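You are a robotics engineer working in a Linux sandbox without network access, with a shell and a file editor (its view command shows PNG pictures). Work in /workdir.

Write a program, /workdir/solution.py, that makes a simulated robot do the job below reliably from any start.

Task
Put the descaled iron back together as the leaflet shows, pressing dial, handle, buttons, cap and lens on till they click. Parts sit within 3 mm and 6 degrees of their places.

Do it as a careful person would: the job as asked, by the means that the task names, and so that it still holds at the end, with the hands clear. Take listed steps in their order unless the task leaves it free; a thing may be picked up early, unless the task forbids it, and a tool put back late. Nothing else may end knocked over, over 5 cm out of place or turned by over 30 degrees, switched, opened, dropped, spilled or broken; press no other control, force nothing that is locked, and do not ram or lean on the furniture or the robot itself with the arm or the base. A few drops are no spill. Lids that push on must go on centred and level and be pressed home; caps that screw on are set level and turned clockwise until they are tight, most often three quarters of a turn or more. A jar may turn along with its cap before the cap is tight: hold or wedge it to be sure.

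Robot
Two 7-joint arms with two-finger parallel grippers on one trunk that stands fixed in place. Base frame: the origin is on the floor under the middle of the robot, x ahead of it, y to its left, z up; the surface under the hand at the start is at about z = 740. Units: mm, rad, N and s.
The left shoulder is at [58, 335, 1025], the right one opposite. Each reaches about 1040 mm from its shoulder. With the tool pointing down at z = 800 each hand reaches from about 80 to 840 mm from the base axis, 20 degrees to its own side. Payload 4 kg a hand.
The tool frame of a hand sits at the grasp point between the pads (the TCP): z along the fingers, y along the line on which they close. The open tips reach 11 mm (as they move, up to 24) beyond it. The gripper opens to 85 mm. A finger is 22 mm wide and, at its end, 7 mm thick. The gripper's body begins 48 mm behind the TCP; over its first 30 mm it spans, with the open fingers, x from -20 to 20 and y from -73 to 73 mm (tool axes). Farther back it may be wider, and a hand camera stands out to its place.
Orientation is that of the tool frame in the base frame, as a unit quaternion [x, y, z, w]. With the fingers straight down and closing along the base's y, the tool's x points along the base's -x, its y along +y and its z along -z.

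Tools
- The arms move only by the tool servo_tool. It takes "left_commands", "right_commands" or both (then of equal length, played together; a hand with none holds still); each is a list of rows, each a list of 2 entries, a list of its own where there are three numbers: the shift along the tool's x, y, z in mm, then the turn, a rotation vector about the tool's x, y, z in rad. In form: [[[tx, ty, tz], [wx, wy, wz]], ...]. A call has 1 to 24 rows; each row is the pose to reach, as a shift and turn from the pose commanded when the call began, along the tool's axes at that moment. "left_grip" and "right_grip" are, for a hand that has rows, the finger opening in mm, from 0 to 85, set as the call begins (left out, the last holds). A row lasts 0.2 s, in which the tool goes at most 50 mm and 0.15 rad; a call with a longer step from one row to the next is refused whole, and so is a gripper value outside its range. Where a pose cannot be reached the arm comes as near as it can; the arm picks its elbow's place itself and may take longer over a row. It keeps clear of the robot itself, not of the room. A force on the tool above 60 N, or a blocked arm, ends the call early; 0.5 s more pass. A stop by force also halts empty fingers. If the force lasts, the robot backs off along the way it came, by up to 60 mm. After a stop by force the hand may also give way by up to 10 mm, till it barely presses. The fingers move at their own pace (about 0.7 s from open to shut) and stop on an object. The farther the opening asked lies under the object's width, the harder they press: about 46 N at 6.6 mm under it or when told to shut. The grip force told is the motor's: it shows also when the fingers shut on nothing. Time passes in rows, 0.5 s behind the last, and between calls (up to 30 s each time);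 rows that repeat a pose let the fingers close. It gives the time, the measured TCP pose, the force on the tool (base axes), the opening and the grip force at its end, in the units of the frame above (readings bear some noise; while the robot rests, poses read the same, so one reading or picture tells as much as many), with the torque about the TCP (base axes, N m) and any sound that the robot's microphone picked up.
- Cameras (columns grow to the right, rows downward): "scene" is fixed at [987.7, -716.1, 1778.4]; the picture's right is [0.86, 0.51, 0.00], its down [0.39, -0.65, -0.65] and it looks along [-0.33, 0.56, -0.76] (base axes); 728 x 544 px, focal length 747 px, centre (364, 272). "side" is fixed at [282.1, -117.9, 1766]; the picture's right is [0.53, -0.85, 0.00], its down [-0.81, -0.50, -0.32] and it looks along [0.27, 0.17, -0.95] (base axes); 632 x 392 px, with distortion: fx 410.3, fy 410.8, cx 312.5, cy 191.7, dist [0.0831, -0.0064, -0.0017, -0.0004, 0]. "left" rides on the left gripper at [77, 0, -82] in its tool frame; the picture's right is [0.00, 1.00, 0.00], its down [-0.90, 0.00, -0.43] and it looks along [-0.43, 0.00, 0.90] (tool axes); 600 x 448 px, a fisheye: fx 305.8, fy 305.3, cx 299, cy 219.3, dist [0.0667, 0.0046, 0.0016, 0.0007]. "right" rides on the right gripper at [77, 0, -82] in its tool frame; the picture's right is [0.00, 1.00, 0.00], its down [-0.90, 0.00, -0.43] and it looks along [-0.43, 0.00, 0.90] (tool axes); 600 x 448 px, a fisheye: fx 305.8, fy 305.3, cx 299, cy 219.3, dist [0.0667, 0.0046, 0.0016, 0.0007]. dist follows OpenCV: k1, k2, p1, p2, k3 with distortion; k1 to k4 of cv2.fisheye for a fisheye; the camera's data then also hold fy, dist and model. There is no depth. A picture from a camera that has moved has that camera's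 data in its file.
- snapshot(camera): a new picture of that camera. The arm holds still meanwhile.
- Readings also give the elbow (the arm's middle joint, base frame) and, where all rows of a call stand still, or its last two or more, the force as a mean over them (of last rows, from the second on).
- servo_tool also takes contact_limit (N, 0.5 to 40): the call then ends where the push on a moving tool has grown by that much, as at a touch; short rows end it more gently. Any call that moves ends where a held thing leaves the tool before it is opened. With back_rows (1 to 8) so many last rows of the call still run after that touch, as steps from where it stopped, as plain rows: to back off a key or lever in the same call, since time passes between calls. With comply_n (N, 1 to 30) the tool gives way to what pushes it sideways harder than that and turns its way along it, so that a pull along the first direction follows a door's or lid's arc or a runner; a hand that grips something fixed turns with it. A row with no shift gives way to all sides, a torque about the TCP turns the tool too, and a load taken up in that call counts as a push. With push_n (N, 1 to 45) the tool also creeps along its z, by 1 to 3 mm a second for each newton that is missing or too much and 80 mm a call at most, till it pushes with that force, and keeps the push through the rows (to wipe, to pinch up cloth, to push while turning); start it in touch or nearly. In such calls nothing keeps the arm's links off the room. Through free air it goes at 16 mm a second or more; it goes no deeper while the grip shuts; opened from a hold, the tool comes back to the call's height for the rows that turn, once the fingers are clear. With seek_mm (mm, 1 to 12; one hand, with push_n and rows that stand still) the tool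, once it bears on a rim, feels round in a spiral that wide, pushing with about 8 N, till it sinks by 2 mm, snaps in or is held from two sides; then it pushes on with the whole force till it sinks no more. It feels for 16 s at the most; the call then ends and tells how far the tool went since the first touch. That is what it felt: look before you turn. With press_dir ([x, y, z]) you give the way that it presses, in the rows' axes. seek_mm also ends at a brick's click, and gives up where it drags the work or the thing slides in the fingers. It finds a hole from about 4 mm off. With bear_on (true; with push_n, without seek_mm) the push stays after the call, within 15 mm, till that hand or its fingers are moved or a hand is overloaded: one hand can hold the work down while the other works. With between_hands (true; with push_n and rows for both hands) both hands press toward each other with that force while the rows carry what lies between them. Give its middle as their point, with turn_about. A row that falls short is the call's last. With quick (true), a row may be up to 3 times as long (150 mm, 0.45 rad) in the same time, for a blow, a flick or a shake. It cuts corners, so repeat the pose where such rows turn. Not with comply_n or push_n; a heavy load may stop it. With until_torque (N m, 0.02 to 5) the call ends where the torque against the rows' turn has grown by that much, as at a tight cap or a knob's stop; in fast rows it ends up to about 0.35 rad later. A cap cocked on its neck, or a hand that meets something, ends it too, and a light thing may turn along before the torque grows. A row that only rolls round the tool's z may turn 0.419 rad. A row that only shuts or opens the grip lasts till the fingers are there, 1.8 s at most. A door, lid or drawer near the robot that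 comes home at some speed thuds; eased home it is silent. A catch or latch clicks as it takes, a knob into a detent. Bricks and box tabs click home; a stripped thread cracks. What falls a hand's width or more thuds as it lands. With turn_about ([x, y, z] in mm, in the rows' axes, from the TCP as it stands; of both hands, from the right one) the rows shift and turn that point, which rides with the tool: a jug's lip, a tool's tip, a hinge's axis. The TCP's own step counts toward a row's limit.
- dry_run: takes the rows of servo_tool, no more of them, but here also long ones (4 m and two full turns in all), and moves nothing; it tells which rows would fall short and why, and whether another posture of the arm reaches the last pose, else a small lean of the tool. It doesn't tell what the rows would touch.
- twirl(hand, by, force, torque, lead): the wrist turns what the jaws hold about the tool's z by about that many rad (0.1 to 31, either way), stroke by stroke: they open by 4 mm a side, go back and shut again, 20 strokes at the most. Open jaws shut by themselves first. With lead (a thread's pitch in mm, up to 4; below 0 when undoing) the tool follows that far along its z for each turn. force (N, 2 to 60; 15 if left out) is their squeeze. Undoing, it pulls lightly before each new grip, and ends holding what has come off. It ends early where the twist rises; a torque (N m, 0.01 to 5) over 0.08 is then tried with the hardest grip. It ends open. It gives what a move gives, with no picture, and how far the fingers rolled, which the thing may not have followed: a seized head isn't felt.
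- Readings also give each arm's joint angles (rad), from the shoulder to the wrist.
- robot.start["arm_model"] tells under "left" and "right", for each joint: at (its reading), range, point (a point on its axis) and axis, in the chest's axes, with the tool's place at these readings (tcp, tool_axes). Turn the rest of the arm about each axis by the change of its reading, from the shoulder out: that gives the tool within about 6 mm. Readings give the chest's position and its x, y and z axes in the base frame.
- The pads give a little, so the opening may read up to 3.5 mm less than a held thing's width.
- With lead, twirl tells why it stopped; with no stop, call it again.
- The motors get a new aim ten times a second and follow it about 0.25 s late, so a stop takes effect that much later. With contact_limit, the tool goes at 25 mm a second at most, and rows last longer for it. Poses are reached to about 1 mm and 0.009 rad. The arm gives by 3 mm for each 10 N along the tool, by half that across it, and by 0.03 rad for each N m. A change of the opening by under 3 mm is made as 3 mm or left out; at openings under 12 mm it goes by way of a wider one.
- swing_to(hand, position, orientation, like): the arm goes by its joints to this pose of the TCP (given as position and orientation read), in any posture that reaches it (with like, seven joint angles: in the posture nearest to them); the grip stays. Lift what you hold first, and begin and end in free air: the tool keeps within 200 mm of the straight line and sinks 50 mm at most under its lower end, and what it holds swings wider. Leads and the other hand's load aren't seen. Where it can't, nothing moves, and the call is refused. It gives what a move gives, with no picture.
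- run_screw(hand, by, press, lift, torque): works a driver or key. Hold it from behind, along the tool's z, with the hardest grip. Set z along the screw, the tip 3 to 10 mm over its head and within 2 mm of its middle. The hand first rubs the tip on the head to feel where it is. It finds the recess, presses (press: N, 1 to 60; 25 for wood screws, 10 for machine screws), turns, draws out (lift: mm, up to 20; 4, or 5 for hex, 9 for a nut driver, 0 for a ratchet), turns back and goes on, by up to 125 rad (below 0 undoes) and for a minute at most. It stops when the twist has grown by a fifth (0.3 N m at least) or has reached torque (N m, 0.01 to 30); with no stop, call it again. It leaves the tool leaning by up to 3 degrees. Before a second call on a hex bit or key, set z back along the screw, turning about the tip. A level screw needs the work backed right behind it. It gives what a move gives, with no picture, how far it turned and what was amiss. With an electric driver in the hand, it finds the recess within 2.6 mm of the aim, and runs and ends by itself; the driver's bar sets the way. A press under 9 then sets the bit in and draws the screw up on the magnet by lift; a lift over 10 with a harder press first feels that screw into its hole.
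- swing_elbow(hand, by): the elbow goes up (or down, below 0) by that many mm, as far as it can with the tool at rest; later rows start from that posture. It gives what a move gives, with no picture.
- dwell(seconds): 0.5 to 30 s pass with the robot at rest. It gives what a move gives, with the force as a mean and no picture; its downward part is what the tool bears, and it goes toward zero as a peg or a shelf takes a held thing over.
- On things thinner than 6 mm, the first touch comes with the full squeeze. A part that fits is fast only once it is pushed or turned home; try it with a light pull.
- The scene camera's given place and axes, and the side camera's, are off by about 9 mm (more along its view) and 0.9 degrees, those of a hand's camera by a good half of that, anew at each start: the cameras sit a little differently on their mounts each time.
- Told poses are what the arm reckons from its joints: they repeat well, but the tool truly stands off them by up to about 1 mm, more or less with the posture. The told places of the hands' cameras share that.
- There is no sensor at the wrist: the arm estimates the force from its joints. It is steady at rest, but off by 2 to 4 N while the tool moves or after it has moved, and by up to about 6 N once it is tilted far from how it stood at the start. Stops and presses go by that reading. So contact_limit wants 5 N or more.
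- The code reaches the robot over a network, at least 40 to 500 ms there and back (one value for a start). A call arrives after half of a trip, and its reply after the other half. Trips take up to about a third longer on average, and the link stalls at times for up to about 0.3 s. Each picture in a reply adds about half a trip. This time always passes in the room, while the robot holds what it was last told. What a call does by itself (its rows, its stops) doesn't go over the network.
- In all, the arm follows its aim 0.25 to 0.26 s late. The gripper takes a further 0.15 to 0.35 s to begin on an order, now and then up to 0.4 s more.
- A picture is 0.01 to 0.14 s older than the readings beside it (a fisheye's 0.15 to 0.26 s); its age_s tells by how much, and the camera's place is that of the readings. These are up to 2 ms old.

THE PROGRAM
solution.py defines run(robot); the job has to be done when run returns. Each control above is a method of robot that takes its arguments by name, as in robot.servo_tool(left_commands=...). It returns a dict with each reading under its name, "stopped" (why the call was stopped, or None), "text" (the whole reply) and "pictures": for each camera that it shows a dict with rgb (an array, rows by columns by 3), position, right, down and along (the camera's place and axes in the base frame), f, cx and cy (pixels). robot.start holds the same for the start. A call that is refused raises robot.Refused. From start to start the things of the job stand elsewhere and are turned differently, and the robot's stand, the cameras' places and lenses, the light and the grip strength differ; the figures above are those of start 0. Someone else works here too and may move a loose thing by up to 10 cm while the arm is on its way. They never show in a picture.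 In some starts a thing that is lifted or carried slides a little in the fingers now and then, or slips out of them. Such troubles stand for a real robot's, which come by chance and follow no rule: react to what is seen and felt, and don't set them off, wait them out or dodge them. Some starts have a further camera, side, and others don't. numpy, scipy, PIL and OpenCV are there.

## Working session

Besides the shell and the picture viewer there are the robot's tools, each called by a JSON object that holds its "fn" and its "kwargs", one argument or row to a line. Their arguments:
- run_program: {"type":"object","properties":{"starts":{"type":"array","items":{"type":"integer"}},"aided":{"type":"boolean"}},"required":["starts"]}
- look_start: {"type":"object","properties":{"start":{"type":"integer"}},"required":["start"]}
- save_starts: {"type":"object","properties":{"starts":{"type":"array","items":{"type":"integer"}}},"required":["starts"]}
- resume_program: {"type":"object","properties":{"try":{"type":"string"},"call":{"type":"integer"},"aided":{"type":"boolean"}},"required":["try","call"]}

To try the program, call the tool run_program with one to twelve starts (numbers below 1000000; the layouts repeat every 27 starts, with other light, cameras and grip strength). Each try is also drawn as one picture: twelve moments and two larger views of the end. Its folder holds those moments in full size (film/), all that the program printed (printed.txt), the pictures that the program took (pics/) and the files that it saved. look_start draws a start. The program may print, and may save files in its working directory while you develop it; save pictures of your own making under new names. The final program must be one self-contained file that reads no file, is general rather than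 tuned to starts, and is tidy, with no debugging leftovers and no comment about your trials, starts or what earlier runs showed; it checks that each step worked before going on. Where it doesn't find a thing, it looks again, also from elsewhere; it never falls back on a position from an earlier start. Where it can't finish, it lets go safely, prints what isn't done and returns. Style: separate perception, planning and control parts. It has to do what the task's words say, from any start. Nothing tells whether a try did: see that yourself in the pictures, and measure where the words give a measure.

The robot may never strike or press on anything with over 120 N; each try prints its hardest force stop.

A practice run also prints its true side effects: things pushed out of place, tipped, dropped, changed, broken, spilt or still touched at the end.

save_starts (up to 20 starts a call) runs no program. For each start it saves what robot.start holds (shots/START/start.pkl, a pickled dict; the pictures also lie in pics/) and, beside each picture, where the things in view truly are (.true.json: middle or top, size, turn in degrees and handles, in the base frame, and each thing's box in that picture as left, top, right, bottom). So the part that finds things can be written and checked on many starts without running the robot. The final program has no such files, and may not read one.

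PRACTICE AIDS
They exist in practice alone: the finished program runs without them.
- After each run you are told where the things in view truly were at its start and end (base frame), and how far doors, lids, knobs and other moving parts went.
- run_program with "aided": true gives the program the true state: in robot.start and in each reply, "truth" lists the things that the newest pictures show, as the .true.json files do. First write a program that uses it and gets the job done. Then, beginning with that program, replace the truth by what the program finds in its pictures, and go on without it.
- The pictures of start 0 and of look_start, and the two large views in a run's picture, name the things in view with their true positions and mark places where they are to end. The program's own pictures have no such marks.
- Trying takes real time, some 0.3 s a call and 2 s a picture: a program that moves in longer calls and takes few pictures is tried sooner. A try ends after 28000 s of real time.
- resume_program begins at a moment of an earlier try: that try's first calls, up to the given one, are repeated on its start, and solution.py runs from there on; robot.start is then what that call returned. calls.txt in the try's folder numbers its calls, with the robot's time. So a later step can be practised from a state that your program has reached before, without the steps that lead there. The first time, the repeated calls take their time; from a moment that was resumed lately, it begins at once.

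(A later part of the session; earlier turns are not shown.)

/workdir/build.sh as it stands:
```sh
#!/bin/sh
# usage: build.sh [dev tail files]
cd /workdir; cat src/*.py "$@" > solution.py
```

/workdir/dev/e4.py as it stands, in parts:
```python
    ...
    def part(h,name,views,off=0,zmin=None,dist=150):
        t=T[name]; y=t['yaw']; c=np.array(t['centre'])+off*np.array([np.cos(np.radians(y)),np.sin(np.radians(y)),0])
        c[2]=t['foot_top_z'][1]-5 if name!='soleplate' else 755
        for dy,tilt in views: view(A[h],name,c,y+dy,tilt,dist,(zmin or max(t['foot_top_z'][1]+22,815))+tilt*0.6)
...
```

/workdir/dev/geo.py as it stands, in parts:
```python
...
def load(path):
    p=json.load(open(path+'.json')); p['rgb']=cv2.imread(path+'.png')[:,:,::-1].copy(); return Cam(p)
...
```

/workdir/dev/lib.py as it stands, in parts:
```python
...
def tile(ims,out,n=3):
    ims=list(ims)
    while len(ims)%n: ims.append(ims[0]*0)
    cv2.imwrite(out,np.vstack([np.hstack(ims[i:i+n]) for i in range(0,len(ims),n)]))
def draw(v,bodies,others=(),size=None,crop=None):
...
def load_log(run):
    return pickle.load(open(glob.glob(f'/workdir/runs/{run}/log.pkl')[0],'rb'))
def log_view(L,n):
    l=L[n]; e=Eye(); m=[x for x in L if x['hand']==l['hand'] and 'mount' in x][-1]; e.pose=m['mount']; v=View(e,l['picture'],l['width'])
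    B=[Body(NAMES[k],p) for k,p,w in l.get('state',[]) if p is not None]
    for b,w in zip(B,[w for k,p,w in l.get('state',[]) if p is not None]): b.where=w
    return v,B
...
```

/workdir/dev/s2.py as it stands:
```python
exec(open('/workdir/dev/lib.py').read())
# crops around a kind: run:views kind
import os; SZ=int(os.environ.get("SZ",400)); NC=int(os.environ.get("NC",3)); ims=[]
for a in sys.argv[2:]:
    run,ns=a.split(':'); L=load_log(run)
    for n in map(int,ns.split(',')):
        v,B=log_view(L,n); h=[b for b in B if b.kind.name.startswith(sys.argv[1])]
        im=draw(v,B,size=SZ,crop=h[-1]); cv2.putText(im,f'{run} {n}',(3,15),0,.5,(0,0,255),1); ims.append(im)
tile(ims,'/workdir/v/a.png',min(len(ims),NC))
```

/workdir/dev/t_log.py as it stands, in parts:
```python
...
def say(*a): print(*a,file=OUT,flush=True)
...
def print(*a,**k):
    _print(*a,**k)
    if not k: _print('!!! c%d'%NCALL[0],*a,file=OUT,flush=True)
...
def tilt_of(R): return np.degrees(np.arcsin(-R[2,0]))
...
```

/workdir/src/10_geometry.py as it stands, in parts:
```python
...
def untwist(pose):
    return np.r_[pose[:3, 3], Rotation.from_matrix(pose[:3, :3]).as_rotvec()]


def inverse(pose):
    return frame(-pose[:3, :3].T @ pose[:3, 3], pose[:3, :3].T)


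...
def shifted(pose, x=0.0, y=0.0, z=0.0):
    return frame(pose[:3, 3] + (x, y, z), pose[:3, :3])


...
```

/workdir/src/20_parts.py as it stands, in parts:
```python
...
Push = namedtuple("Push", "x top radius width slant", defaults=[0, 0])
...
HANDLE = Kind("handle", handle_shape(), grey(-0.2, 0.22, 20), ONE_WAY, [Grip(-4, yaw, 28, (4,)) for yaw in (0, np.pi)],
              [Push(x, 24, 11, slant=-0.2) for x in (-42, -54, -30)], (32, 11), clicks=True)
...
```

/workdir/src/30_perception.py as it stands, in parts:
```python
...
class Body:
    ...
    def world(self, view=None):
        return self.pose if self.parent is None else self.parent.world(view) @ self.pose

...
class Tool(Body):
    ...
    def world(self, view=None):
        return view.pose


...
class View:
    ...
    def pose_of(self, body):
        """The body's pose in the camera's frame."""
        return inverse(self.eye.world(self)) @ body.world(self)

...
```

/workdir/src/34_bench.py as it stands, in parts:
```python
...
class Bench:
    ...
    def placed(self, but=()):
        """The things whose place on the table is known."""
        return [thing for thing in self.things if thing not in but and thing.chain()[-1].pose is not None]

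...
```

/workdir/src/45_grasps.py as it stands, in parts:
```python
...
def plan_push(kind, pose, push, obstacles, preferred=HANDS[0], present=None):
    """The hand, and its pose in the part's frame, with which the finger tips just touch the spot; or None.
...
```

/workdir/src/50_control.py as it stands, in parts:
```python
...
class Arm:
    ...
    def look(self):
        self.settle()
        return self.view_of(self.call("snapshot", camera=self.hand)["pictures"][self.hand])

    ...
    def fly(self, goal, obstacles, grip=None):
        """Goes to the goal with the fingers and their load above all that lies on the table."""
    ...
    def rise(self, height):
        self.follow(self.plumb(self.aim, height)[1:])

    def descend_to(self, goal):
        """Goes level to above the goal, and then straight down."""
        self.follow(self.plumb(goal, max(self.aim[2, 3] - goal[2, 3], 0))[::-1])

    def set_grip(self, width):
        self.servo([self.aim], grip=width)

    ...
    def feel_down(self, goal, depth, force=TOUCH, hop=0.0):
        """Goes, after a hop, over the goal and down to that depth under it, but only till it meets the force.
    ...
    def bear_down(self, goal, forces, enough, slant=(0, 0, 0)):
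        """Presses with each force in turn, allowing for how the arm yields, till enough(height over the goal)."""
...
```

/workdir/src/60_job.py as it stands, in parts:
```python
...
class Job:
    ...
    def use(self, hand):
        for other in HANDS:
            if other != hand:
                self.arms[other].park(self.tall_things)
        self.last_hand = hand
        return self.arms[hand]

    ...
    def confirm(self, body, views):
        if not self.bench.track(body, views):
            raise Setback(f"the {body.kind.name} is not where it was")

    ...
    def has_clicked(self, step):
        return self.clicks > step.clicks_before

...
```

```bash
cd /workdir && for d in runs/017* runs/023* runs/024* runs/027*; do echo "== $d"; awk '/^STEP/{s=$2} /heard/{print s, $0}' $d/log.txt | sed 's/miss \[[^]]*\]//; s/ d \[.*\] r \[[^]]*\]//' | cut -c1-110; done
```

```text
== runs/017_start0
     c220 l w0.0  z-0.6 F [-6  1 25]  heard: snap
     c316 l w0.0  z-0.1 F [-7  3 42]  heard: snap
     c349 r w0.0  z0.4 F [-6 -4 24]  heard: snap
     c442 l w0.0  z0.1 F [-3  1 16]  heard: snap
     c505 l 7.0 w15.6  z2.7 F [ 1 -2 -3]  heard: snap | T
     c552 r w0.0  z0.3 F [-6 -4 17]  heard: snap
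== runs/023_start3
handle     c84 l w0.0  z0.2 F [ 2 -3 25]  heard: snap
button     c116 l w0.0  z0.1 F [ 4  0 24]  heard: snap
button     c148 l w0.0  z-0.1 F [ 0  0 26]  heard: snap
lens     c200 l 7.0 w15.7  z-0.7 F [1 0 1]  heard: snap | T
== runs/024_start1
dial     c226 r w0.0  z-0.4 F [-1  2 25]  heard: snap
== runs/024_start10
dial     c336 l w0.0  z-1.3 F [-2  2 25]  heard: snap
handle     c447 l w0.0  z-0.4 F [-5  7 35]  heard: snap
button     c479 l w0.0  z-0.6 F [ 0  1 25]  heard: snap
button     c550 l w0.0  z-0.2 F [ 1 -1 17]  heard: snap
lens     c616 r 7.0 w15.8  z2.2 F [1 0 0]  heard: snap | T
cap     c671 l w0.0  z-0.8 F [-1  0 27]  heard: snap
== runs/024_start11
dial     c225 r w0.0  z-0.1 F [-2 -1 32]  heard: snap
== runs/024_start12
dial     c338 r w0.0  z-0.2 F [-2  0 23]  heard: snap
== runs/024_start13
dial     c225 r w0.0  z-0.3 F [ 0 -1 32]  heard: snap
handle     c335 l w0.0  z0.6 F [ 0 -5 29]  heard: snap
button     c367 l w0.0  z0.5 F [-1  0 26]  heard: snap
button     c399 r w0.0  z0.3 F [ 0  0 17]  heard: snap
== runs/024_start2
dial     c280 r w0.0  z0.1 F [-3 -2 33]  heard: snap
handle     c547 l w0.0  z-0.1 F [-6  6 36]  heard: snap
button     c578 l w0.0  z-0.0 F [ 2 -1 19]  heard: snap
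button     c609 l w0.0  z0.3 F [ 1 -2 19]  heard: snap
lens     c695 l w0.0  z-0.2 F [ 0 -3 27]  heard: snap
cap     c726 l w0.0  z0.1 F [ 1 -1 19]  heard: snap
== runs/024_start4
dial     c223 l w0.0  z-0.5 F [-3  3 21]  heard: snap
== runs/024_start5
dial     c283 r w0.0  z-0.7 F [-6 -1 34]  heard: snap
== runs/024_start6
dial     c263 l w0.0  z-0.9 F [-1  3 34]  heard: snap
== runs/024_start7
dial     c225 r w0.0  z-1.0 F [-5 -4 35]  heard: snap
== runs/024_start8
== runs/024_start9
== runs/027_start1
dial     c232 r w0.0  z-0.7 F [ 0  2 19]  heard: snap
handle     c348 l w0.0  z-0.1 F [-3  1  4]  heard: snap | stops so far: 1 | stopped in row 4 (left hand): the 
button     c423 l w0.0  z-0.1 F [ 0  0 28]  heard: snap | stops so far: 1
button     c455 l w0.0  z-0.1 F [ 0  0 21]  heard: snap | stops so far: 1
lens     c524 r w0.0  z-0.4 F [ 1  2 21]  heard: snap | stops so far: 1
cap     c561 l w0.0  z-0.4 F [-1  0 20]  heard: snap | stops so far: 1
== runs/027_start4
dial     c232 l w0.0  z-0.7 F [-3  2 24]  heard: snap
handle     c461 l w0.0  z-0.0 F [-5 -3 37]  heard: snap
button     c494 l w0.0  z0.1 F [ 2  1 22]  heard: snap
button     c526 l w0.0  z-0.1 F [-3  1 20]  heard: snap
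lens     c584 l 7.0 w15.6  z-1.1 F [ 0 -2  1]  heard: snap | T
== runs/027_start5
dial     c245 r w0.0  z-1.0 F [-4 -2 34]  heard: snap
handle     c354 r w0.0  z-0.2 F [ 6  3 46]  heard: snap
button     c386 r w0.0  z-0.4 F [ 1  0 18]  heard: snap
button     c418 r w0.0  z-0.0 F [ 2  1 17]  heard: snap
lens     c483 r w0.0  z-0.6 F [-1  1 23]  heard: snap
cap     c528 l w0.0  z0.9 F [ 0  0 18]  heard: snap
== runs/027_start7
dial     c317 r w0.0  z-0.9 F [-3 -4 37]  heard: snap
handle     c430 l w0.0  z-0.3 F [ 4 -2 54]  heard: snap
button     c464 r w0.0  z-0.0 F [ 0  0 28]  heard: snap
button     c490 l w22.8  z1.0 F [ 1 -1  0]  heard: snap
lens     c562 r w0.0  z-0.3 F [ 0 -1 19]  heard: snap
cap     c596 l w0.0  z-1.6 F [-2  1 21]  heard: snap
== runs/027_start8
dial     c237 r w0.0  z-0.7 F [-3 -1 29]  heard: snap
handle     c493 l w0.0  z0.7 F [-3 -2  3]  heard: snap | stops so far: 2 | stopped in row 4 (left hand): the a
button     c526 r w0.0  z-0.2 F [ 0  0 20]  heard: snap | stops so far: 2
button     c559 r w0.0  z0.1 F [-1 -1 30]  heard: snap | stops so far: 2
lens     c628 r w0.0  z0.0 F [ 0  1 28]  heard: snap | stops so far: 2
cap     c660 r w0.0  z-0.1 F [-3 -1 21]  heard: snap | stops so far: 2
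== runs/027_start9
skirt     c115 l w28.0  z145.7 F [0 1 1]  heard: thud | stopped in row 8 (left hand): the held thing left the 
dial     c279 l w0.0  z-1.2 F [-3  3 36]  heard: snap
handle     c440 l w0.0  z-0.7 F [-7  4 34]  heard: snap
button     c474 r w0.0  z-0.6 F [-1 -2 31]  heard: snap
button     c499 r w22.8  z0.3 F [-1  0  1]  heard: snap
lens     c563 r 7.0 w15.6  z2.8 F [ 0 -1 -2]  heard: snap | T
cap     c617 r w0.0  z-0.7 F [-1 -1 29]  heard: snap
```

```bash
cd /workdir && cat > dev/q9.py <<'E'
exec(open('/workdir/dev/lib.py').read())
L=load_log(sys.argv[1]); a,b=map(int,sys.argv[2:4]); names=sys.argv[4:]
for n,l in enumerate(L):
    if a<=l['call']<=b and l['truth']:
        print(n,'c%d'%l['call'],l['hand'][0],[ (t['name'].split()[-1],[int(x) for x in t['centre']],t['foot_top_z'],t.get('yaw'),{k:v for k,v in t.items() if k not in ('name','centre','foot_top_z','yaw','size','box','boxes','top')}) for t in l['truth'] if t['name'].split()[-1] in names])
E
python3 dev/q9.py 027_start7 450 530 button | cut -c1-420; tail -3 runs/027_start7/calls.txt; sed -n 488,492p runs/027_start7/calls.txt | cut -c1-300
```

```text
93 c451 r [('button', [352, 89, 747], [740.0, 755.0], -150.0, {'tilt': 0}), ('button', [592, 90, 876], [869.0, 884.0], -142.0, {'tilt': 0})]
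94 c460 r [('button', [352, 89, 747], [740.0, 755.0], -150.0, {'tilt': 0}), ('button', [593, 90, 859], [851.0, 866.0], -142.0, {'tilt': 0})]
95 c471 l [('button', [352, 89, 747], [740.0, 755.0], -150.0, {'tilt': 0}), ('button', [592, 90, 857], [850.0, 865.0], -142.0, {'tilt': 0})]
96 c474 l [('button', [352, 89, 747], [740.0, 755.0], -150.0, {'tilt': 0}), ('button', [592, 90, 857], [850.0, 865.0], -142.0, {'tilt': 0})]
97 c479 l [('button', [352, 89, 792], [785.0, 800.0], -150.0, {'tilt': 0}), ('button', [592, 90, 857], [850.0, 865.0], -142.0, {'tilt': 0})]
98 c482 l [('button', [602, 108, 905], [898.0, 913.0], 110.0, {'tilt': 0}), ('button', [592, 90, 857], [850.0, 865.0], -142.0, {'tilt': 0})]
99 c485 l [('button', [583, 66, 876], [868.0, 883.0], 110.0, {'tilt': 0}), ('button', [592, 90, 857], [850.0, 865.0], -142.0, {'tilt': 0})]
100 c496 l [('button', [582, 67, 859], [851.0, 866.0], 110.0, {'tilt': 0}), ('button', [592, 90, 857], [850.0, 865.0], -142.0, {'tilt': 0})]
101 c504 l [('button', [582, 66, 859], [851.0, 866.0], 110.0, {'tilt': 0}), ('button', [593, 89, 857], [850.0, 865.0], -142.0, {'tilt': 0})]
102 c507 l [('button', [582, 66, 859], [851.0, 866.0], 110.0, {'tilt': 0}), ('button', [593, 89, 857], [850.0, 865.0], -142.0, {'tilt': 0})]
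103 c512 l [('button', [582, 66, 859], [851.0, 866.0], 110.0, {'tilt': 0}), ('button', [593, 89, 857], [850.0, 865.0], -142.0, {'tilt': 0})]
104 c515 l [('button', [582, 66, 859], [851.0, 866.0], 110.0, {'tilt': 0}), ('button', [593, 89, 857], [850.0, 865.0], -142.0, {'tilt': 0})]
105 c518 l [('button', [582, 66, 859], [851.0, 866.0], 110.0, {'tilt': 0}), ('button', [593, 89, 857], [850.0, 865.0], -142.0, {'tilt': 0})]
106 c527 l [('button', [582, 67, 859], [851.0, 866.0], 110.0, {'tilt': 0}), ('button', [593, 90, 857], [850.0, 865.0], -142.0, {'tilt': 0})]
600 1093.2 s dwell
601 1094.8 s dwell
602 1098.9 s servo_tool
488 918.5 s servo_tool
489 919.8 s servo_tool
490 921.0 s servo_tool
491 922.0 s servo_tool
492 923.6 s servo_tool
```

```bash
cd /workdir && for r in 027_start9 027_start4 027_start5; do echo == $r; awk '/^STEP lens/{f=1} /^STEP cap/{f=0} f' runs/$r/log.txt | grep -v "track" | cut -c1-150; done; echo; awk '/^STEP cap/{f=1} f' runs/027_start4/log.txt | head -24 | cut -c1-200; python3 dev/q9.py 027_start4 590 700 cap | cut -c1-200 | head -24
```

```text
== 027_start9
STEP lens c543
## lens right cost7 tilt-7 early0 c543 t1112
    c551 r 7.0 w30.0 miss [-0.6 -0.1  0. ] z0.0 F [-1 -1  0]  
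    c552 r w15.6 miss [-0.6 -0.1  0. ] z0.0 F [-1 -1  1]  
  held 112 [-0.   0.1  0.  -0.1 -0.   0.1] sup70 w 15.6
  held 113 [ 0.   0.2  0.   0.1 -0.  -0.2] sup65 w 15.6
  held 114 [ 0.   0.2 -0.   0.2  0.  -0.4] sup73 w 15.6
    c562 r 7.0 w15.6 miss [0.7 0.4 7.3] z5.3 F [ 0 -2  2]  T
  GAUGE lens 0.4
    c563 r 7.0 w15.6 miss [ 0.2 -0.   9.8] z2.8 F [ 0 -1 -2]  heard: snap | T
    c564 r w15.6 miss [1.6 0.4 5.2] z-1.0 F [-1 -2  6] d [-0.5 -0.6] r [-2  2  0]  
    c565 r w15.6 miss [ 0.3 -0.1  0.5] z-0.5 F [-1 -1  1] d [ 0.1 -0.1] r [-2  4  0]  
  FEEL lens True calls 4 gap-0.5 off 0.0 -0.0 right
    c573 r 7.0 w0.0 miss [ 0.8 -0.   8.9] z-0.1 F [-2 -1  2]  T
    c574 r w0.0 miss [2.5 0.8 7.9] z-0.5 F [ 0  0 10] d [ 0.1 -0.1] r [0 0 0]  
    c575 r w0.0 miss [ 0.9 -0.   0.3] z-0.2 F [-1 -1  3] d [0.1 0. ] r [0 2 0]  
    c576 r 7.0 w0.0 miss [ 0.8 -0.1  8.8] z-0.2 F [-2  0  3]  T
  PRESS lens x0 gap-0.2 click True right tilt-7 c567
== 027_start4
STEP lens c565
## lens left cost7 tilt-0 early0 c565 t1116
    c572 l 7.0 w29.9 miss [-0.1 -0.2 -0.2] z-0.2 F [0 0 1]  
    c573 l w15.6 miss [-0.1 -0.3  0.1] z0.1 F [ 0 -1  1]  
  held 112 [-0.1  0.2  0.   0.  -0.  -0. ] sup71 w 15.6
  held 113 [ 0.1  0.   0.  -0.  -0.   0.1] sup68 w 15.6
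  held 114 [ 0.   0.   0.  -0.   0.   0.1] sup67 w 15.6
    c583 l 7.0 w15.6 miss [ 0.4 -0.6  8.4] z6.4 F [-2  0  2]  T
  GAUGE lens 1.7
    c584 l 7.0 w15.6 miss [-0.9  0.4  5.9] z-1.1 F [ 0 -2  1]  heard: snap | T
  FEEL lens True calls 2 gap-1.1 off 0.0 0.0 left
    c592 l 7.0 w0.0 miss [0.  0.5 9.4] z0.4 F [-2 -1  4]  T
    c593 l w0.0 miss [2.1 0.1 7.8] z0.0 F [-2  1 12] d [0.2 0.1] r [-3  6  0]  
    c594 l w0.0 miss [0.3 0.5 0.3] z0.3 F [-2  1  4] d [0.3 0. ] r [-1  8  0]  
    c595 l 7.0 w0.0 miss [-0.2  0.6  9.3] z0.3 F [-1 -1  2]  T
  PRESS lens x0 gap0.3 click True left tilt-7 c586
== 027_start5
STEP lens c452
## lens right cost7 tilt-0 early0 c452 t845
    c459 r 7.0 w30.0 miss [-0.8  0.5 -1.2] z-1.2 F [1 0 0]  
    c460 r w15.6 miss [-0.4  0.1 -0.5] z-0.5 F [ 0  0 -2]  
  held 86 [-0.4  0.3  0.  -0.  -0.   0.1] sup65 w 15.6
  held 87 [ 0.   0.1  0.  -0.  -0.   0.1] sup69 w 15.6
  held 88 [ 0.   0.2  0.   0.2 -0.  -0.6] sup69 w 15.6
    c470 r 7.0 w15.6 miss [ 0.5 -0.3  8.2] z6.2 F [ 1 -1  0]  T
  GAUGE lens 1.4
    c471 r 7.0 w15.6 miss [-0.3 -0.  10.7] z3.7 F [ 2  0 -2]  T
    c472 r 7.0 w15.6 miss [ 0.2 -0.3 11.5] z4.5 F [ 1  1 -1]  T
    c473 r 7.0 w15.6 miss [-0.2 -0.2  7.3] z0.3 F [1 1 0]  T
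  FEEL lens True calls 4 gap0.3 off -0.0 -0.5 right
    c481 r 7.0 w0.0 miss [ 1.2  0.  10.2] z1.2 F [ 0 -2  4]  T
    c482 r w0.0 miss [2.8 0.7 7.8] z0.7 F [ 1  0 11] d [-0.1 -0.1] r [1 4 0]  
    c483 r w0.0 miss [ 4.8  1.5 16.2] z-0.6 F [-1  1 23] d [-0.1 -0.1] r [-1  6  0]  heard: snap
    c484 r w0.0 miss [ 0.9 -0.1  0.7] z0.1 F [0 1 3] d [-0.3 -0.1] r [1 2 2]  
    c485 r 7.0 w0.0 miss [ 1.  -0.1  9.2] z0.2 F [ 0  1 -2]  T
  PRESS lens x0 gap0.2 click True right tilt-7 c475

STEP cap c596
## cap right cost5 tilt-14 early0 c596 t1164
  track cap [116] True [ 0.5  0.9  0.  -0.   0.3  0. ] sup84
  track cap [116, 117] True [-0.5 -0.2 -1.3 -0.2 -0.1 -0. ] sup93
    c604 r 7.0 w35.1 miss [ 0.3 -0.3  0.7] z0.7 F [2 0 0]  
    c605 r w22.1 miss [ 0.3 -0.3  0.9] z0.9 F [2 0 0]  
    c606 r w0.0 miss [0.1 0.1 1.1] z46.1 F [ 3  0 -2]  stopped in row 2 (right hand): the held thing left the tool; the commanded pose is now the measured one
!!! c606 Setback: the right arm stopped in row 2 (right hand): the held thing left the tool; the commanded pose is now the measured one.
STOCK [118, 127] 49s sole 614,97/-110 leaf 780,19/6 rack 369,13/-87 cap 499,-395/0
STEP cap c639
## cap right cost5 tilt-14 early0 c639 t1242
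  track cap [128] True [0.3 1.2 0.  0.1 0.3 0. ] sup91
  track cap [128, 129] True [-0.5  0.  -0.6 -0.1  0.4 -0. ] sup89
    c647 r 7.0 w34.8 miss [ 0.1  0.2 -0.1] z-0.1 F [ 2  1 -2]  
    c648 r w22.1 miss [0.2 0.2 0.3] z0.3 F [ 2  1 -1]  
  held 130 [-0.2  1.   0.   0.5  0.  -0.6] sup72 w 22.1
  held 131 [ 0.3  0.1  0.   0.3 -0.  -0.4] sup66 w 22.1
  track tank [131] True [-1.2  0.7 -0.1 -0.6  1.8  8.6] sup76
  held 132 [ 0.7  0.2  0.  -0.  -0.   0. ] sup87 w 22.1
  track tank [131, 132] True [-0.   0.   0.9  0.2 -0.  -1.2] sup71
    c658 r 7.0 w22.1 miss [ 0.4 -0.   4.8] z5.8 F [ 1 -1  1]  T
  GAUGE cap -2.4
    c659 r 7.0 w22.1 miss [ 0.8  0.2 14.9] z7.9 F [1 0 0]  T
    c660 r 7.0 w22.1 miss [ 0.4 -0.  14.9] z7.9 F [ 2  0 -1]  T
115 c591 l [('cap', [492, -328, 748], [740.0, 756.0], -154.0, {'tilt': 0})]
116 c600 r [('cap', [492, -328, 748], [740.0, 756.0], -154.0, {'tilt': 0})]
117 c603 r [('cap', [492, -328, 748], [740.0, 756.0], -154.0, {'tilt': 0})]
130 c651 r [('cap', [498, -394, 793], [785.0, 801.0], -167.0, {'tilt': 180})]
131 c654 r [('cap', [568, -16, 902], [894.0, 910.0], -83.0, {'tilt': 180})]
132 c657 r [('cap', [587, 27, 822], [814.0, 830.0], -82.0, {'tilt': 180})]
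133 c677 r [('cap', [571, -16, 901], [893.0, 909.0], -82.0, {'tilt': 180})]
134 c680 r [('cap', [586, 27, 821], [813.0, 830.0], -82.0, {'tilt': 180})]
135 c683 r [('cap', [571, -17, 900], [892.0, 908.0], -82.0, {'tilt': 180})]
136 c686 r [('cap', [587, 26, 822], [814.0, 830.0], -82.0, {'tilt': 180})]
```

```bash
cd /workdir && for s in 7 9; do echo == $s; grep -B8 -A7 "^!!! .*left the tool" runs/027_start$s/log.txt | cut -c1-210; done
```

```text
== 7
  held 28 [-0.   0.  -0.1  0.9  3.3 -0.7] sup73 w 51.6
  track soleplate [27, 28] True [-0.4 -0.1  1.  -0.2  0.   0.1] sup0
    c128 l 7.0 w51.6 miss [ 0.1 -0.4  0.5] z6.5 F [ 1  0 -1]  
  FEEL skirt True calls 1 gap6.5 off 0.0 0.0 left
  track skirt [29] True [-0.1 -0.4 -0.9 -0.6  1.1 -0.9] sup88
    c136 l 7.0 w60.5 miss [-0.3 -0.5  8.9] z-0.1 F [0 1 2]  T
    c137 l w58.3 miss [ 1.4 -2.   8.5] z0.1 F [-1  1 14] d [ 0.  -0.6] r [0 0 0]  
    c138 l w57.1 miss [-0.  -0.7  0.3] z0.4 F [0 0 4] d [ 0.3 -0.2] r [0 0 2]  stopped in row 3 (left hand): the held thing left the tool; the commanded pose is now the measured one
!!! c138 Setback: the left arm stopped in row 3 (left hand): the held thing left the tool; the commanded pose is now the measured one.
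STOCK [30, 39] 29s dial 597,-202/0 sole 570,84/-24 hand 381,395/78 leaf 764,242/-11 tank 572,-85/160 heel 538,422/40 rack 404,32/-89 butt 805,-100/0 butt 350,88/0 lens 500,-169/0 cap 445,-66/0
  track skirt [40] True [ 1.4  0.5  0.3 -0.1  1.3 -0.6] sup89
    c177 r 7.0 w60.5 miss [-0.   0.5  8.9] z-0.1 F [-4 -2  1]  T
    c178 r w60.7 miss [1.6 1.9 8. ] z-0.3 F [-2 -2 10] d [0.2 0.2] r [ 1  2 -2]  
    c179 r w60.5 miss [0.2 0.6 0.2] z-0.1 F [-1 -2  3] d [0.2 0.1] r [0 2 0]  
    c180 r 7.0 w60.5 miss [0.3 0.9 8.9] z-0.1 F [-2 -1  0]  T
  PRESS skirt x-5 gap-0.1 click False right tilt-7 c171
== 9
STEP skirt c103
## skirt left cost24 tilt-7 early6 c103 t205
  track skirt [24] True [-0.4 -0.8  0.  -0.1  0.1 -0.8] sup95
  track skirt [24, 25] True [-0.   0.1 -0.1  0.2  0.6  0.4] sup86
    c110 l 7.0 w65.6 miss [ 0.6 -0.2  0.1] z0.1 F [0 1 0]  
    c111 l w51.6 miss [ 0.5 -0.1  1.2] z1.2 F [0 1 1]  
  held 26 [-0.   0.1 -0.4 -1.3  1.7  0.6] sup77 w 51.6
    c115 l w28.0 miss [-10.6 121.9  -0.6] z145.7 F [0 1 1]  heard: thud | stopped in row 8 (left hand): the held thing left the tool; the commanded pose is now the measured one
!!! c115 Setback: the left arm stopped in row 8 (left hand): the held thing left the tool; the commanded pose is now the measured one.
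STOCK [27, 36] 37s dial 506,-128/0 skir 553,225/14 sole 570,29/145 hand 432,378/-171 leaf 780,-27/1 tank 399,-227/-82 heel 608,370/1 rack 394,9/-79 butt 731,-243/0 butt 560,-215/0 lens 549,-271/0 cap 633,-188/0
STEP skirt c148
## skirt left cost24 tilt-7 early6 c148 t282
  track skirt [37] True [-0.3 -0.3  0.  -0.   0.1 -0.3] sup92
  track skirt [37, 38] True [-0.  -0.1  0.3  0.1  0.5  0.6] sup85
    c156 l 7.0 w66.4 miss [0.4 0.  0.1] z0.1 F [-1  1  1]  
    c157 l w51.6 miss [0.6 0.1 0.3] z0.3 F [-1  1  1]  
--
## handle left cost0 tilt-0 early0 c355 t712
  track handle [73] True [ 0.3  0.8  0.  -0.  -0.1 -1.5] sup91
  track handle [73, 74] True [-0.2  0.1  0.5 -0.1  0.4  0.6] sup89
    c362 l 7.0 w42.0 miss [ 0.1  0.1 -0.3] z-0.3 F [-1  0  0]  
    c363 l w28.4 miss [ 0.3  0.2 -0.1] z-0.1 F [0 1 0]  
    c364 l w27.2 miss [-0.3  0.2  1. ] z46.0 F [-1  0  0]  
  held 75 [ 0.  -0.   0.2  0.  -1.7  0.2] sup3 w 0.0
    c367 l w0.0 miss [-118.5  338.2 -104.1] z53.5 F [0 0 0]  stopped in row 1 (left hand): the held thing left the tool; the commanded pose is now the measured one
!!! c367 Setback: the left arm stopped in row 1 (left hand): the held thing left the tool; the commanded pose is now the measured one.
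STOCK [76, 85] 119s sole 569,30/144 hand 425,367/-162 leaf 781,-27/1 rack 394,9/-79 butt 731,-243/0 butt 560,-215/0 lens 549,-271/0 cap 633,-188/0
STEP handle c400
## handle left cost0 tilt-0 early0 c400 t790
  track handle [86] True [ 0.1  0.2  0.  -0.   0.2 -2.6] sup92
  track handle [86, 87] True [ 0.   0.1  0.6 -0.1  0.3  0.4] sup87
    c408 l 7.0 w42.4 miss [ 0.5  0.1 -0.7] z-0.7 F [-1  0 -2]  
    c409 l w28.4 miss [-0.1 -0.1 -0.2] z-0.2 F [-1  1 -1]  
```

```bash
cd /workdir && cat dev/resume.py dev/x/e2.py; python3 -c "
import pickle; print(sorted(pickle.load(open('runs/027_start7/ckpt.pkl','rb'))))"; grep -n "PRESS handle" -B12 runs/027_start7/log.txt | cut -c1-170;  grep -n "PRESS handle" -B8 runs/027_start1/log.txt | cut -c1-170; SZ=380 NC=4 python3 dev/s2.py cap 027_start4:116,117,128,129,130,131,132,133
```

```text
"""resume.py RUN CALL [extra tails]: builds solution.py that goes on from a checkpoint"""
exec(open('/workdir/dev/lib.py').read())
import base64,os
run,call=sys.argv[1],int(sys.argv[2]); f=f'/workdir/runs/{run}/ckpt.pkl'
if os.path.exists(f): c=pickle.load(open(f,'rb'))[call]
else:
    L=load_log(run); n=max(i for i,l in enumerate(L) if l['call']<=call and 'state' in l); S=list(L[n]['state'])
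    eyes={h:Eye() for h in HANDS}; b=Bench(list(eyes.values())); T=b.things
    for h in HANDS:
        eyes[h].pose=[x for x in L if x['hand']==h and 'mount' in x][-1]['mount']
        eyes[h].table_tint=measure_table_tint([View(eyes[h],l['picture'],l['width']) for l in L[:12] if l['hand']==h])
    W={}
    for t in T:
        k=next(i for i,s in enumerate(S) if s[0]==t.kind.name); W[t]=S.pop(k)
        if t.parent is None: t.put(W[t][1])
    steps=[]; used=[]
    for kind,on,seat in STEPS:
        car=b.first(on); seat=frame(seat)
        P=[t for t in T if t.kind is kind and W[t][2]=='iron' and np.linalg.norm((W[t][1]-car.world()@seat)[:3,3])<5]
        if P:
            t=P[0]; d=wrap(yaw_of(W[t][1])-yaw_of(car.world())); t.put(seat@level(0,0,0,round(d/np.pi)*np.pi),car)
            t.taken_from=[p for k,p,w in L[11]['state'] if k==kind.name][0] if kind is HANDLE else None
            steps.append([t.seat if kind is HEEL else seat,T.index(t),True,kind is not HANDLE,False])
        else: steps.append([seat,None,False,False,False])
    fp=[apply(p,NAMES[k].shape.solids[0].low)[:,:2] for k,p,w in L[11]['state']]
    c=dict(things=[(t.pose,t.seat,None if t.parent is None else T.index(t.parent),t.taken_from) for t in T],eyes=[(eyes[h].pose,eyes[h].table_tint,None,False) for h in HANDS],
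        table=cv2.convexHull(np.vstack(fp).astype(np.float32)).reshape(-1,2),steps=steps,first_stand=None,last_hand=L[n]['hand'])
    print([(s[1],s[2],s[3]) for s in steps])
open('/workdir/dev/x/state.py','w').write('import base64\nRESUME=pickle.loads(base64.b64decode(%r))\n'%base64.b64encode(pickle.dumps(c)).decode())
os.system('/workdir/build.sh dev/t_log.py dev/x/state.py '+' '.join(sys.argv[3:]))
def assemble(j):
    j.survey([a.first_view for a in j.arms.values()])
    part=j.bench.first(SOLEPLATE); push=Push(76,16,11)
    for hand in ('left','right'):
        plan=plan_push(part.kind,part.world(),push,j.bench.placed([part]),hand); arm,grasp=j.use(plan[0]),plan[1]
        goal=part.world()@grasp; arm.fly(shifted(goal,z=60),j.tall_things,grip=0); arm.set_grip(0); arm.descend_to(shifted(goal,z=20))
        for slant,pre,rows in ((0,0,10),(-.2,0,10),(-.2,28,10),(0.2,0,16)):
            arm.settle(); arm.feel_down(goal,9); anchor=arm.aim; ANCHOR[:]=[arm.pose]; say('--',hand,slant,pre,tilt_of(anchor))
            out=unit((anchor[:3,3]-SHOULDER[arm.hand])*(1,1,0)); way=slant*part.world()[:3,0]-UP-DRIFT*out
            try:
                if pre:
                    d=26; aim=frame(anchor[:3,3]+d*way,Rotation.from_rotvec(TIPPING*d*np.cross(UP,out)).as_matrix()@anchor[:3,:3]); arm.servo(between(anchor,aim,4)+[aim]*2,bearing=True)
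                for f in ((20,32,45) if not pre else (38,45)):
                    aim=arm.aim; arm.servo([aim]*rows,bearing=True,push_n=f,press_dir=(aim[:3,:3].T@unit(way)).tolist()); arm.aim=aim
                arm.call('dwell',seconds=1.0); say('   after',arm.reading('contact_force'))
                arm.aim=shifted(arm.aim,*((42-26*bool(pre))*way))
                arm.servo(between(arm.aim,anchor,3),bearing=True); arm.aim=anchor; arm.servo([shifted(anchor,z=12)]*3,bearing=True); arm.aim=shifted(anchor,z=12)
            except Setback as e: say('   SB',e); arm.rise(12)
            ANCHOR.clear()
        arm.rise(40)
Job.assemble=assemble
[35, 56, 66, 99, 109, 130, 171, 181, 222, 243, 253, 275, 285, 307, 320, 350, 360, 387, 397, 418, 433, 455, 467, 491, 501, 522, 532, 554, 565, 588]
211-    c416 l 7.0 w28.3 miss [-0.5  0.4  8. ] z1.0 F [ 0 -2  1]  T
212-  FEEL handle True calls 1 gap1.0 off 0.0 0.0 left
213-  track handle [88] True [ 0.2  0.  -0.   0.3 -1.2 -1.2] sup72
214-    c424 l 7.0 w0.0 miss [-0.7 -0.4 10. ] z1.0 F [0 0 3]  T
215-    c425 l w0.0 miss [ 2.3 -1.6  8.1] z0.8 F [ 1 -1 15] d [-0.2  0.3] r [-9 -2  0]  
216-    c426 l w0.0 miss [ 4.2 -2.7 12.6] z-0.0 F [ 2 -2 21] d [-0.2  0.2] r [-6  1  0]  
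217-    c427 l w0.0 miss [ 6.  -3.6 18.7] z-0.1 F [ 2 -2 30] d [-0.5  0.3] r [-7 -3 -2]  
218-    c428 l w0.0 miss [ 7.7 -4.3 23.3] z-0.1 F [ 3 -2 38] d [-0.6  0.4] r [-9 -4 -2]  
219-    c429 l w0.0 miss [11.1 -6.1 32.3] z-0.1 F [ 4 -2 50] d [-0.7  0.3] r [-5 -5 -2]  
220-    c430 l w0.0 miss [11.8 -6.5 34.7] z-0.3 F [ 4 -2 54] d [-1.   0.4] r [-8 -8  0]  heard: snap
221-    c431 l w0.0 miss [0.2 0.  0.2] z-0.1 F [-1 -1  2] d [0.9 0.4] r [-3  5  0]  
222-    c432 l 7.0 w0.0 miss [0.1 0.  8.9] z-0.1 F [0 0 2]  T
223:  PRESS handle x-42 gap-0.1 click True left tilt-7 c418
203-    c344 l w0.0 miss [1.8 0.1 7.9] z0.9 F [-1  2 11] d [-0.1 -0.9] r [ 0 -9  0]  
204-    c345 l w0.0 miss [ 3.7  0.6 16.7] z0.6 F [-2  4 22] d [ 0.3 -1.2] r [ 2 -5  2]  
205-    c346 l w0.0 miss [ 4.7  1.  22.3] z0.5 F [-3  4 28] d [ 0.3 -1.4] r [ 9 -4  3]  
206-    c347 l w0.0 miss [ 6.   1.6 28.9] z0.4 F [-3  6 36] d [ 0.4 -1.4] r [11 -3  8]  
207-    c348 l w0.0 miss [ 9.   3.1 40.7] z-0.1 F [-3  1  4] d [ 1.2 -1.1] r [20  6  8]  heard: snap | stops so far: 1 | stopped in row 4 (left hand): the arm was blocked
208-    c349 l w0.0 miss [ 0.3 -0.1  0.3] z0.2 F [ 3 -1  3] d [-0.1 -0.2] r [ -1 -11   2]  stops so far: 1
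209-    c350 l 7.0 w0.0 miss [-0.1 -0.3  9.2] z0.2 F [0 1 1]  stops so far: 1 | T
210-    c351 l w0.0 miss [-0.3 -0.8 -0.5] z29.7 F [ 0  0 -1]  stops so far: 1
211:  PRESS handle x-42 gap0.2 click True left tilt-7 c337
```

View /workdir/v/a.png

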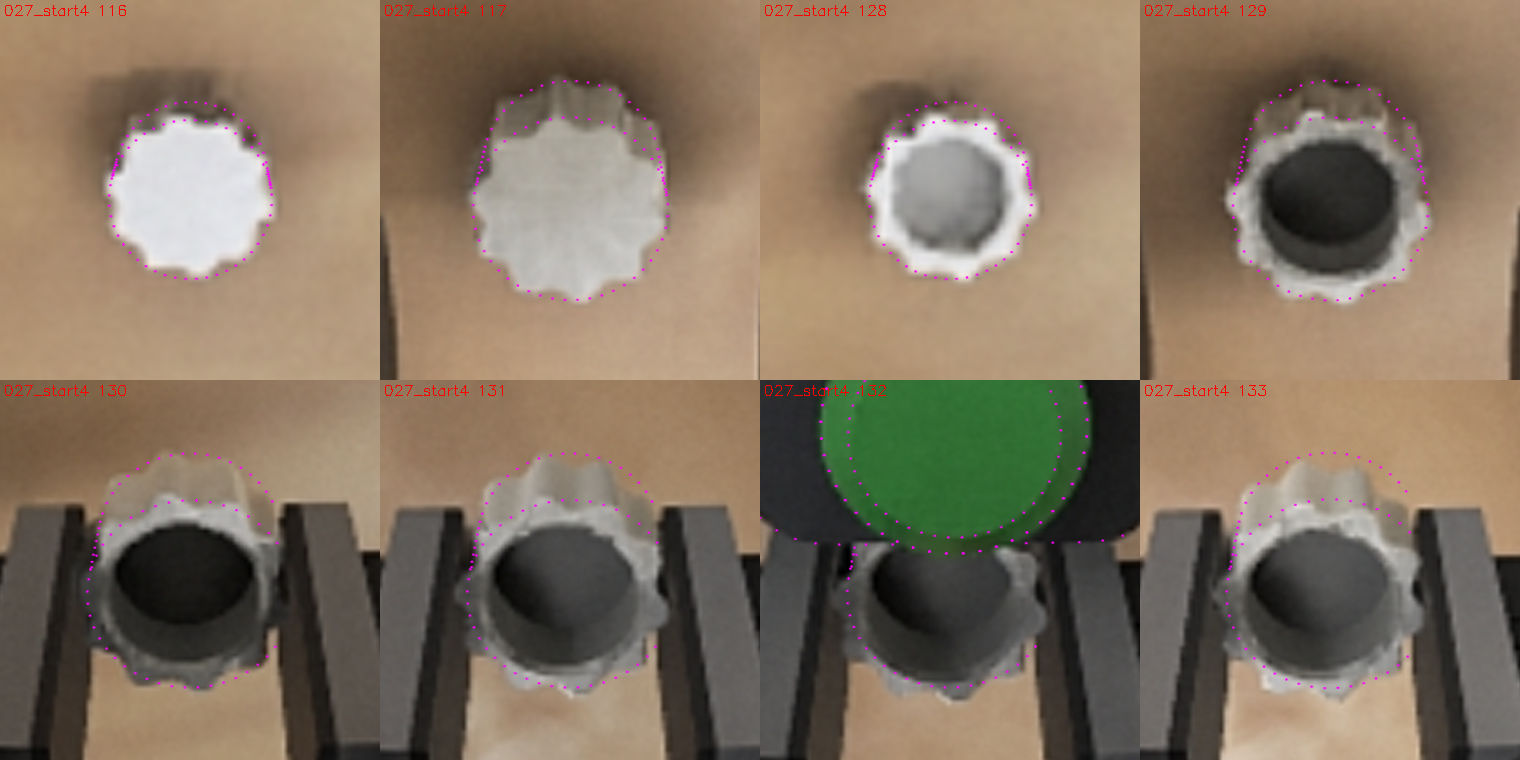

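```bash
cd /workdir && cat > dev/x/e3.py <<'E'
def assemble(j):
    step=next(s for s in j.steps if s.kind is HANDLE); part=step.part; step.clicks_before=j.clicks
    for F in (22,28,34,40,46):
        for push in (Push(-4,24,11),Push(25,24,6),Push(-42,24,11),Push(-42,24,11,slant=-.2),Push(-55,24,11),Push(-55,24,11,slant=-.2),Push(-69,29.5,3),Push(-69,29.5,3,slant=-.2)):
            plan=plan_push(part.kind,part.world(),push,j.bench.placed([part]),j.last_hand,j.arms[j.last_hand].aim)
            if plan is None: say('no plan',push); continue
            arm,grasp=j.use(plan[0]),plan[1]; goal=part.world()@grasp; hover=shifted(goal,z=16)
            if np.linalg.norm(untwist(inverse(arm.aim)@hover)[3:])>.4: arm.fly(shifted(hover,z=30),j.tall_things)
            if arm.width>3: arm.rise(20); arm.set_grip(0)
            arm.descend_to(hover); say('--',F,push.x,push.slant,'tilt%.0f'%tilt_of(goal))
            arm.feel_down(goal,9); arm.bear_down(goal,(F-8,F,F),lambda g:j.has_clicked(step),push.slant*part.world()[:3,0]); arm.rise(22)
            if j.has_clicked(step): print('CLICK',F,push); return
        j.confirm(part,[arm.look()])
Job.assemble=assemble; Job.withdraw=lambda j:None
E
python3 dev/resume.py 027_start7 418 dev/x/e3.py
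```

```text
(no output)
```

{"fn": "resume_program", "kwargs": {
  "try": "027_start7",
  "call": 418,
  "aided": true
}}

```text
start 7: the program ran to its end; ended at 1105 s after 205 calls; force stops 0; side effects: none; picture: runs/028_start7/film.png
truly, at the start (base frame, mm): steel iron soleplate middle [569.0, 86.0, 762.0], turned -25.0 degrees; cream thermostat middle [498.0, -253.0, 759.0], turned 170.0 degrees; red steam seal middle [457.0, 401.0, 756.0], turned 39.0 degrees; dark heat skirt middle [574.0, 290.0, 748.0], turned 7.0 degrees; teal water tank middle [571.0, -84.0, 767.0], turned 161.0 degrees; white heel rest middle [539.0, 423.0, 772.0], turned 41.0 degrees; white piston pump middle [405.0, 135.0, 777.0], turned -90.0 degrees; white piston pump middle [405.0, 85.0, 777.0], turned -90.0 degrees; green anti-scale rod middle [405.0, 34.0, 796.0], turned -90.0 degrees; yellow heat dial middle [597.0, -201.0, 747.0], turned -129.0 degrees; iron handle middle [382.0, 397.0, 755.0], turned 79.0 degrees; blue pump button middle [352.0, 89.0, 747.0], turned -150.0 degrees; blue pump button middle [804.0, -100.0, 747.0], turned -176.0 degrees; white filler cap middle [446.0, -66.0, 748.0], turned -22.0 degrees; orange pilot lens middle [501.0, -168.0, 747.0], turned -106.0 degrees; wooden parts rack middle [405.0, 110.0, 760.0], turned -90.0 degrees
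truly, at the end (base frame, mm): steel iron soleplate middle [570.0, 86.0, 762.0], turned -25.0 degrees; cream thermostat middle [536.0, 102.0, 767.0], turned 156.0 degrees; red steam seal middle [615.0, 65.0, 764.0], turned -3.0 degrees; dark heat skirt middle [568.0, 86.0, 764.0], turned -25.0 degrees; teal water tank middle [610.0, 67.0, 799.0], turned -25.0 degrees; white heel rest middle [488.0, 123.0, 804.0], turned -25.0 degrees; white piston pump middle [593.0, 89.0, 827.0], turned -85.0 degrees; white piston pump middle [582.0, 66.0, 827.0], turned -145.0 degrees; green anti-scale rod middle [405.0, 34.0, 796.0], turned -90.0 degrees; yellow heat dial middle [536.0, 102.0, 783.0], turned -155.0 degrees; iron handle middle [551.0, 94.0, 841.0], turned -24.0 degrees; blue pump button middle [352.0, 89.0, 747.0], turned -150.0 degrees; blue pump button middle [804.0, -100.0, 747.0], turned -176.0 degrees; white filler cap middle [446.0, -66.0, 748.0], turned -22.0 degrees; orange pilot lens middle [501.0, -168.0, 747.0], turned -106.0 degrees; wooden parts rack middle [405.0, 110.0, 760.0], turned -90.0 degrees
CLICK 40 Push(x=-42, top=24, radius=11, width=0, slant=-0.2)
Not done: handle, button, button, rod, lens, cap.
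```

```bash
cd /workdir; awk '/^--/{h=$0; n=0} /^    c/{ if($0 ~ / d \[/){n++; if(n==3|| $0 ~ /heard/) print h, $0}}' runs/028_start7/log.txt | sed 's/miss \[[^]]*\]//; s/ l w0.0//' | cut -c1-130
```

```text
-- 22 -4 0 tilt7     c9  z-0.4 F [ 0  0 23] d [-0.1 -0.1] r [-4 -9  2]  
-- 22 25 0 tilt7     c16  z-0.1 F [-1  1 22] d [ 0.1 -0.2] r [-2 -2  2]  
-- 22 -42 0 tilt-7     c23  z-0.2 F [-2  0 24] d [ 0.3 -0.1] r [ 0  0 -2]  
-- 22 -42 -0.2 tilt-7     c30  z-0.0 F [ 2 -2 26] d [-1.3  0.5] r [ 0 -2  0]  
-- 22 -55 0 tilt-7     c37  z-0.3 F [-1  3 25] d [ 0.7 -0.4] r [-1 -6  2]  
-- 22 -55 -0.2 tilt-7     c44  z-0.1 F [ 1  0 24] d [-1.   0.4] r [-3 -3 -2]  
-- 22 -69 0 tilt0     c51  z-0.2 F [-1  1 26] d [-0.1 -0.2] r [2 2 2]  
-- 22 -69 -0.2 tilt0     c58  z0.1 F [-2  0 25] d [-0.9  0. ] r [-3 -5  0]  
-- 28 -4 0 tilt-7     c67  z-0.5 F [-2  1 29] d [ 0.6 -0.4] r [1 4 0]  
-- 28 25 0 tilt7     c74  z-0.6 F [-1  0 30] d [-0.2  0.2] r [ -4 -11   2]  
-- 28 -42 0 tilt-7     c81  z-0.5 F [-2  0 31] d [ 0.1 -0.3] r [0 2 0]  
-- 28 -42 -0.2 tilt-7     c88  z-0.4 F [ 3 -2 31] d [-1.1  0.2] r [ -2 -10   0]  
-- 28 -55 0 tilt-7     c95  z-0.2 F [-1  1 31] d [ 0.2 -0.1] r [ 3 -3  0]  
-- 28 -55 -0.2 tilt-7     c102  z-0.5 F [ 1 -1 30] d [-1.1  0.5] r [-4 -9  0]  
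-- 28 -69 0 tilt0     c109  z-0.3 F [-5  2 32] d [-0.2 -0.1] r [4 1 0]  
-- 28 -69 -0.2 tilt0     c116  z-0.2 F [ 1  0 30] d [-1.4  0.5] r [-10 -10   0]  
-- 34 -4 0 tilt7     c125  z-0.4 F [-2  1 34] d [-0.2 -0.4] r [-3 -5  2]  
-- 34 25 0 tilt7     c132  z-0.9 F [-2  0 36] d [-0.6  0.1] r [ -2 -12   2]  
-- 34 -42 0 tilt-7     c139  z-0.7 F [-3  1 37] d [ 0.1 -0.4] r [ 3 -3  0]  
-- 34 -42 -0.2 tilt-7     c146  z-0.5 F [ 4 -1 37] d [-0.7  0.8] r [-8 -9 -1]  
-- 34 -55 0 tilt-7     c153  z-0.5 F [-2  2 37] d [ 0.2 -0.3] r [ 8 -2  0]  
-- 34 -55 -0.2 tilt-7     c160  z-0.3 F [ 2 -1 37] d [-1.1  0.2] r [ 1 -4  0]  
-- 34 -69 0 tilt0     c167  z-0.3 F [-4  1 36] d [-1.1 -0.3] r [-1 -4  0]  
-- 34 -69 -0.2 tilt0     c174  z-0.5 F [ 1  0 37] d [-1.2  0.4] r [-4 -9  2]  
-- 40 -4 0 tilt7     c183  z-0.8 F [-4  2 42] d [ 0.1 -0.1] r [-8 -7  1]  
-- 40 25 0 tilt7     c190  z-0.8 F [-3  3 43] d [0.1 0. ] r [ 0 -8  0]  
-- 40 -42 0 tilt-7     c197  z-0.6 F [-3  1 42] d [ 0.  -0.3] r [ 0 -2  0]  
-- 40 -42 -0.2 tilt-7     c203  z-0.9 F [ 3 -2 43] d [-1.2  0.6] r [-6 -7  0]  heard: snap
-- 40 -42 -0.2 tilt-7     c204  z-0.7 F [-1 -2  1] d [0.2 0.1] r [ 0 -2  0]  
```

```bash
cd /workdir && cat dev/s2.py; grep -n "track seal\|track pump\|track button\|track lens\|track dial\|track thermostat" runs/027_start5/log.txt | cut -c1-50; cat > dev/s3.py <<'E'
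exec(open('/workdir/dev/lib.py').read())
import os
SZ=int(os.environ.get('SZ',300)); ims=[]; LL={}
for a in sys.argv[1:]:
    name,run,ns=a.split(':'); L=LL.setdefault(run,None) or load_log(run); LL[run]=L
    for n in map(int,ns.split(',')):
        v,B=log_view(L,n); b=min([x for x in B if x.kind.name.startswith(name)],key=lambda x:np.linalg.norm(v.pose_of(x)[:3,3]))
        im=draw(v,[b] if os.environ.get('O') else [],B,SZ,b); cv2.putText(im,'%s %d'%(name,n),(3,14),0,.5,(0,0,255)); ims.append(im)
tile(ims,'/workdir/v/a.png',int(os.environ.get('NC',5)))
E
```

```text
exec(open('/workdir/dev/lib.py').read())
# crops around a kind: run:views kind
import os; SZ=int(os.environ.get("SZ",400)); NC=int(os.environ.get("NC",3)); ims=[]
for a in sys.argv[2:]:
    run,ns=a.split(':'); L=load_log(run)
    for n in map(int,ns.split(',')):
        v,B=log_view(L,n); h=[b for b in B if b.kind.name.startswith(sys.argv[1])]
        im=draw(v,B,size=SZ,crop=h[-1]); cv2.putText(im,f'{run} {n}',(3,15),0,.5,(0,0,255),1); ims.append(im)
tile(ims,'/workdir/v/a.png',min(len(ims),NC))
6:  track thermostat [12] True [ 0.1 -0.3  0.   0.
7:  track thermostat [12, 13] True [-0.   0.1  0.3
17:  track thermostat [17] True [ 0.2  0.  -0.2  0
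25:  track seal [18] True [-0.4 -0.2  0.   0.   0.
26:  track seal [18, 19] True [-0.1 -0.3  0.2  0.1
46:  track seal [23] True [ 0.6 -0.6 -1.   0.2 -0.
115:  track dial [42] True [ 0.2  0.6  0.  -0.1 -0
116:  track dial [42, 43] True [-0.5  0.  -0.4 -0.
121:  track thermostat [45] True [-0.4  1.7  0.   
123:  track thermostat [45, 46] True [-0.   0.1 -0
136:  track dial [47] True [ 0.4 -0.7  0.6  0.4  0
147:  track pump [48] True [ 0.2 -0.3  0.   0.   0
148:  track pump [48, 49] True [ 0.  -0.   0.3 -0.
165:  track pump [53] True [ -0.1   0.    0.7  -0.
173:  track pump [54] True [ 0.2  0.1 -0.3  0.  -0
174:  track pump [54, 55] True [ 0.2 -0.1 -0.1 -0.
193:  track pump [59] True [-0.2 -0.1  0.1 -0.6 -0
224:  track button [66] True [-0.5  0.6  0.  -0.  
225:  track button [66, 67] True [-0.1 -0.2  0.1 -
237:  track button [71] True [-0.1 -0.2  0.3 -1.5 
246:  track button [72] True [-0.9 -1.   0.   0.1 
247:  track button [72, 73] True [ 0.1 -0.1  0.2  
259:  track button [77] True [-0.1  0.1  0.  -1.2 
289:  track lens [84] True [-0.3  0.3  0.   0.1 -0
290:  track lens [84, 85] True [-0.1 -0.3  0.3 -0.
304:  track lens [89] True [-0.3 -0.3  0.1 -0.5 -0
```

```bash
cd /workdir && R=027_start5; python3 dev/s3.py seal:$R:18,19,20,23,3 seal:027_start1:19,20 button:$R:67 lens:$R:85 dial:$R:43 therm:$R:12,13,14 pump:$R:50 rod:$R:80
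```

```text
(no output)
```

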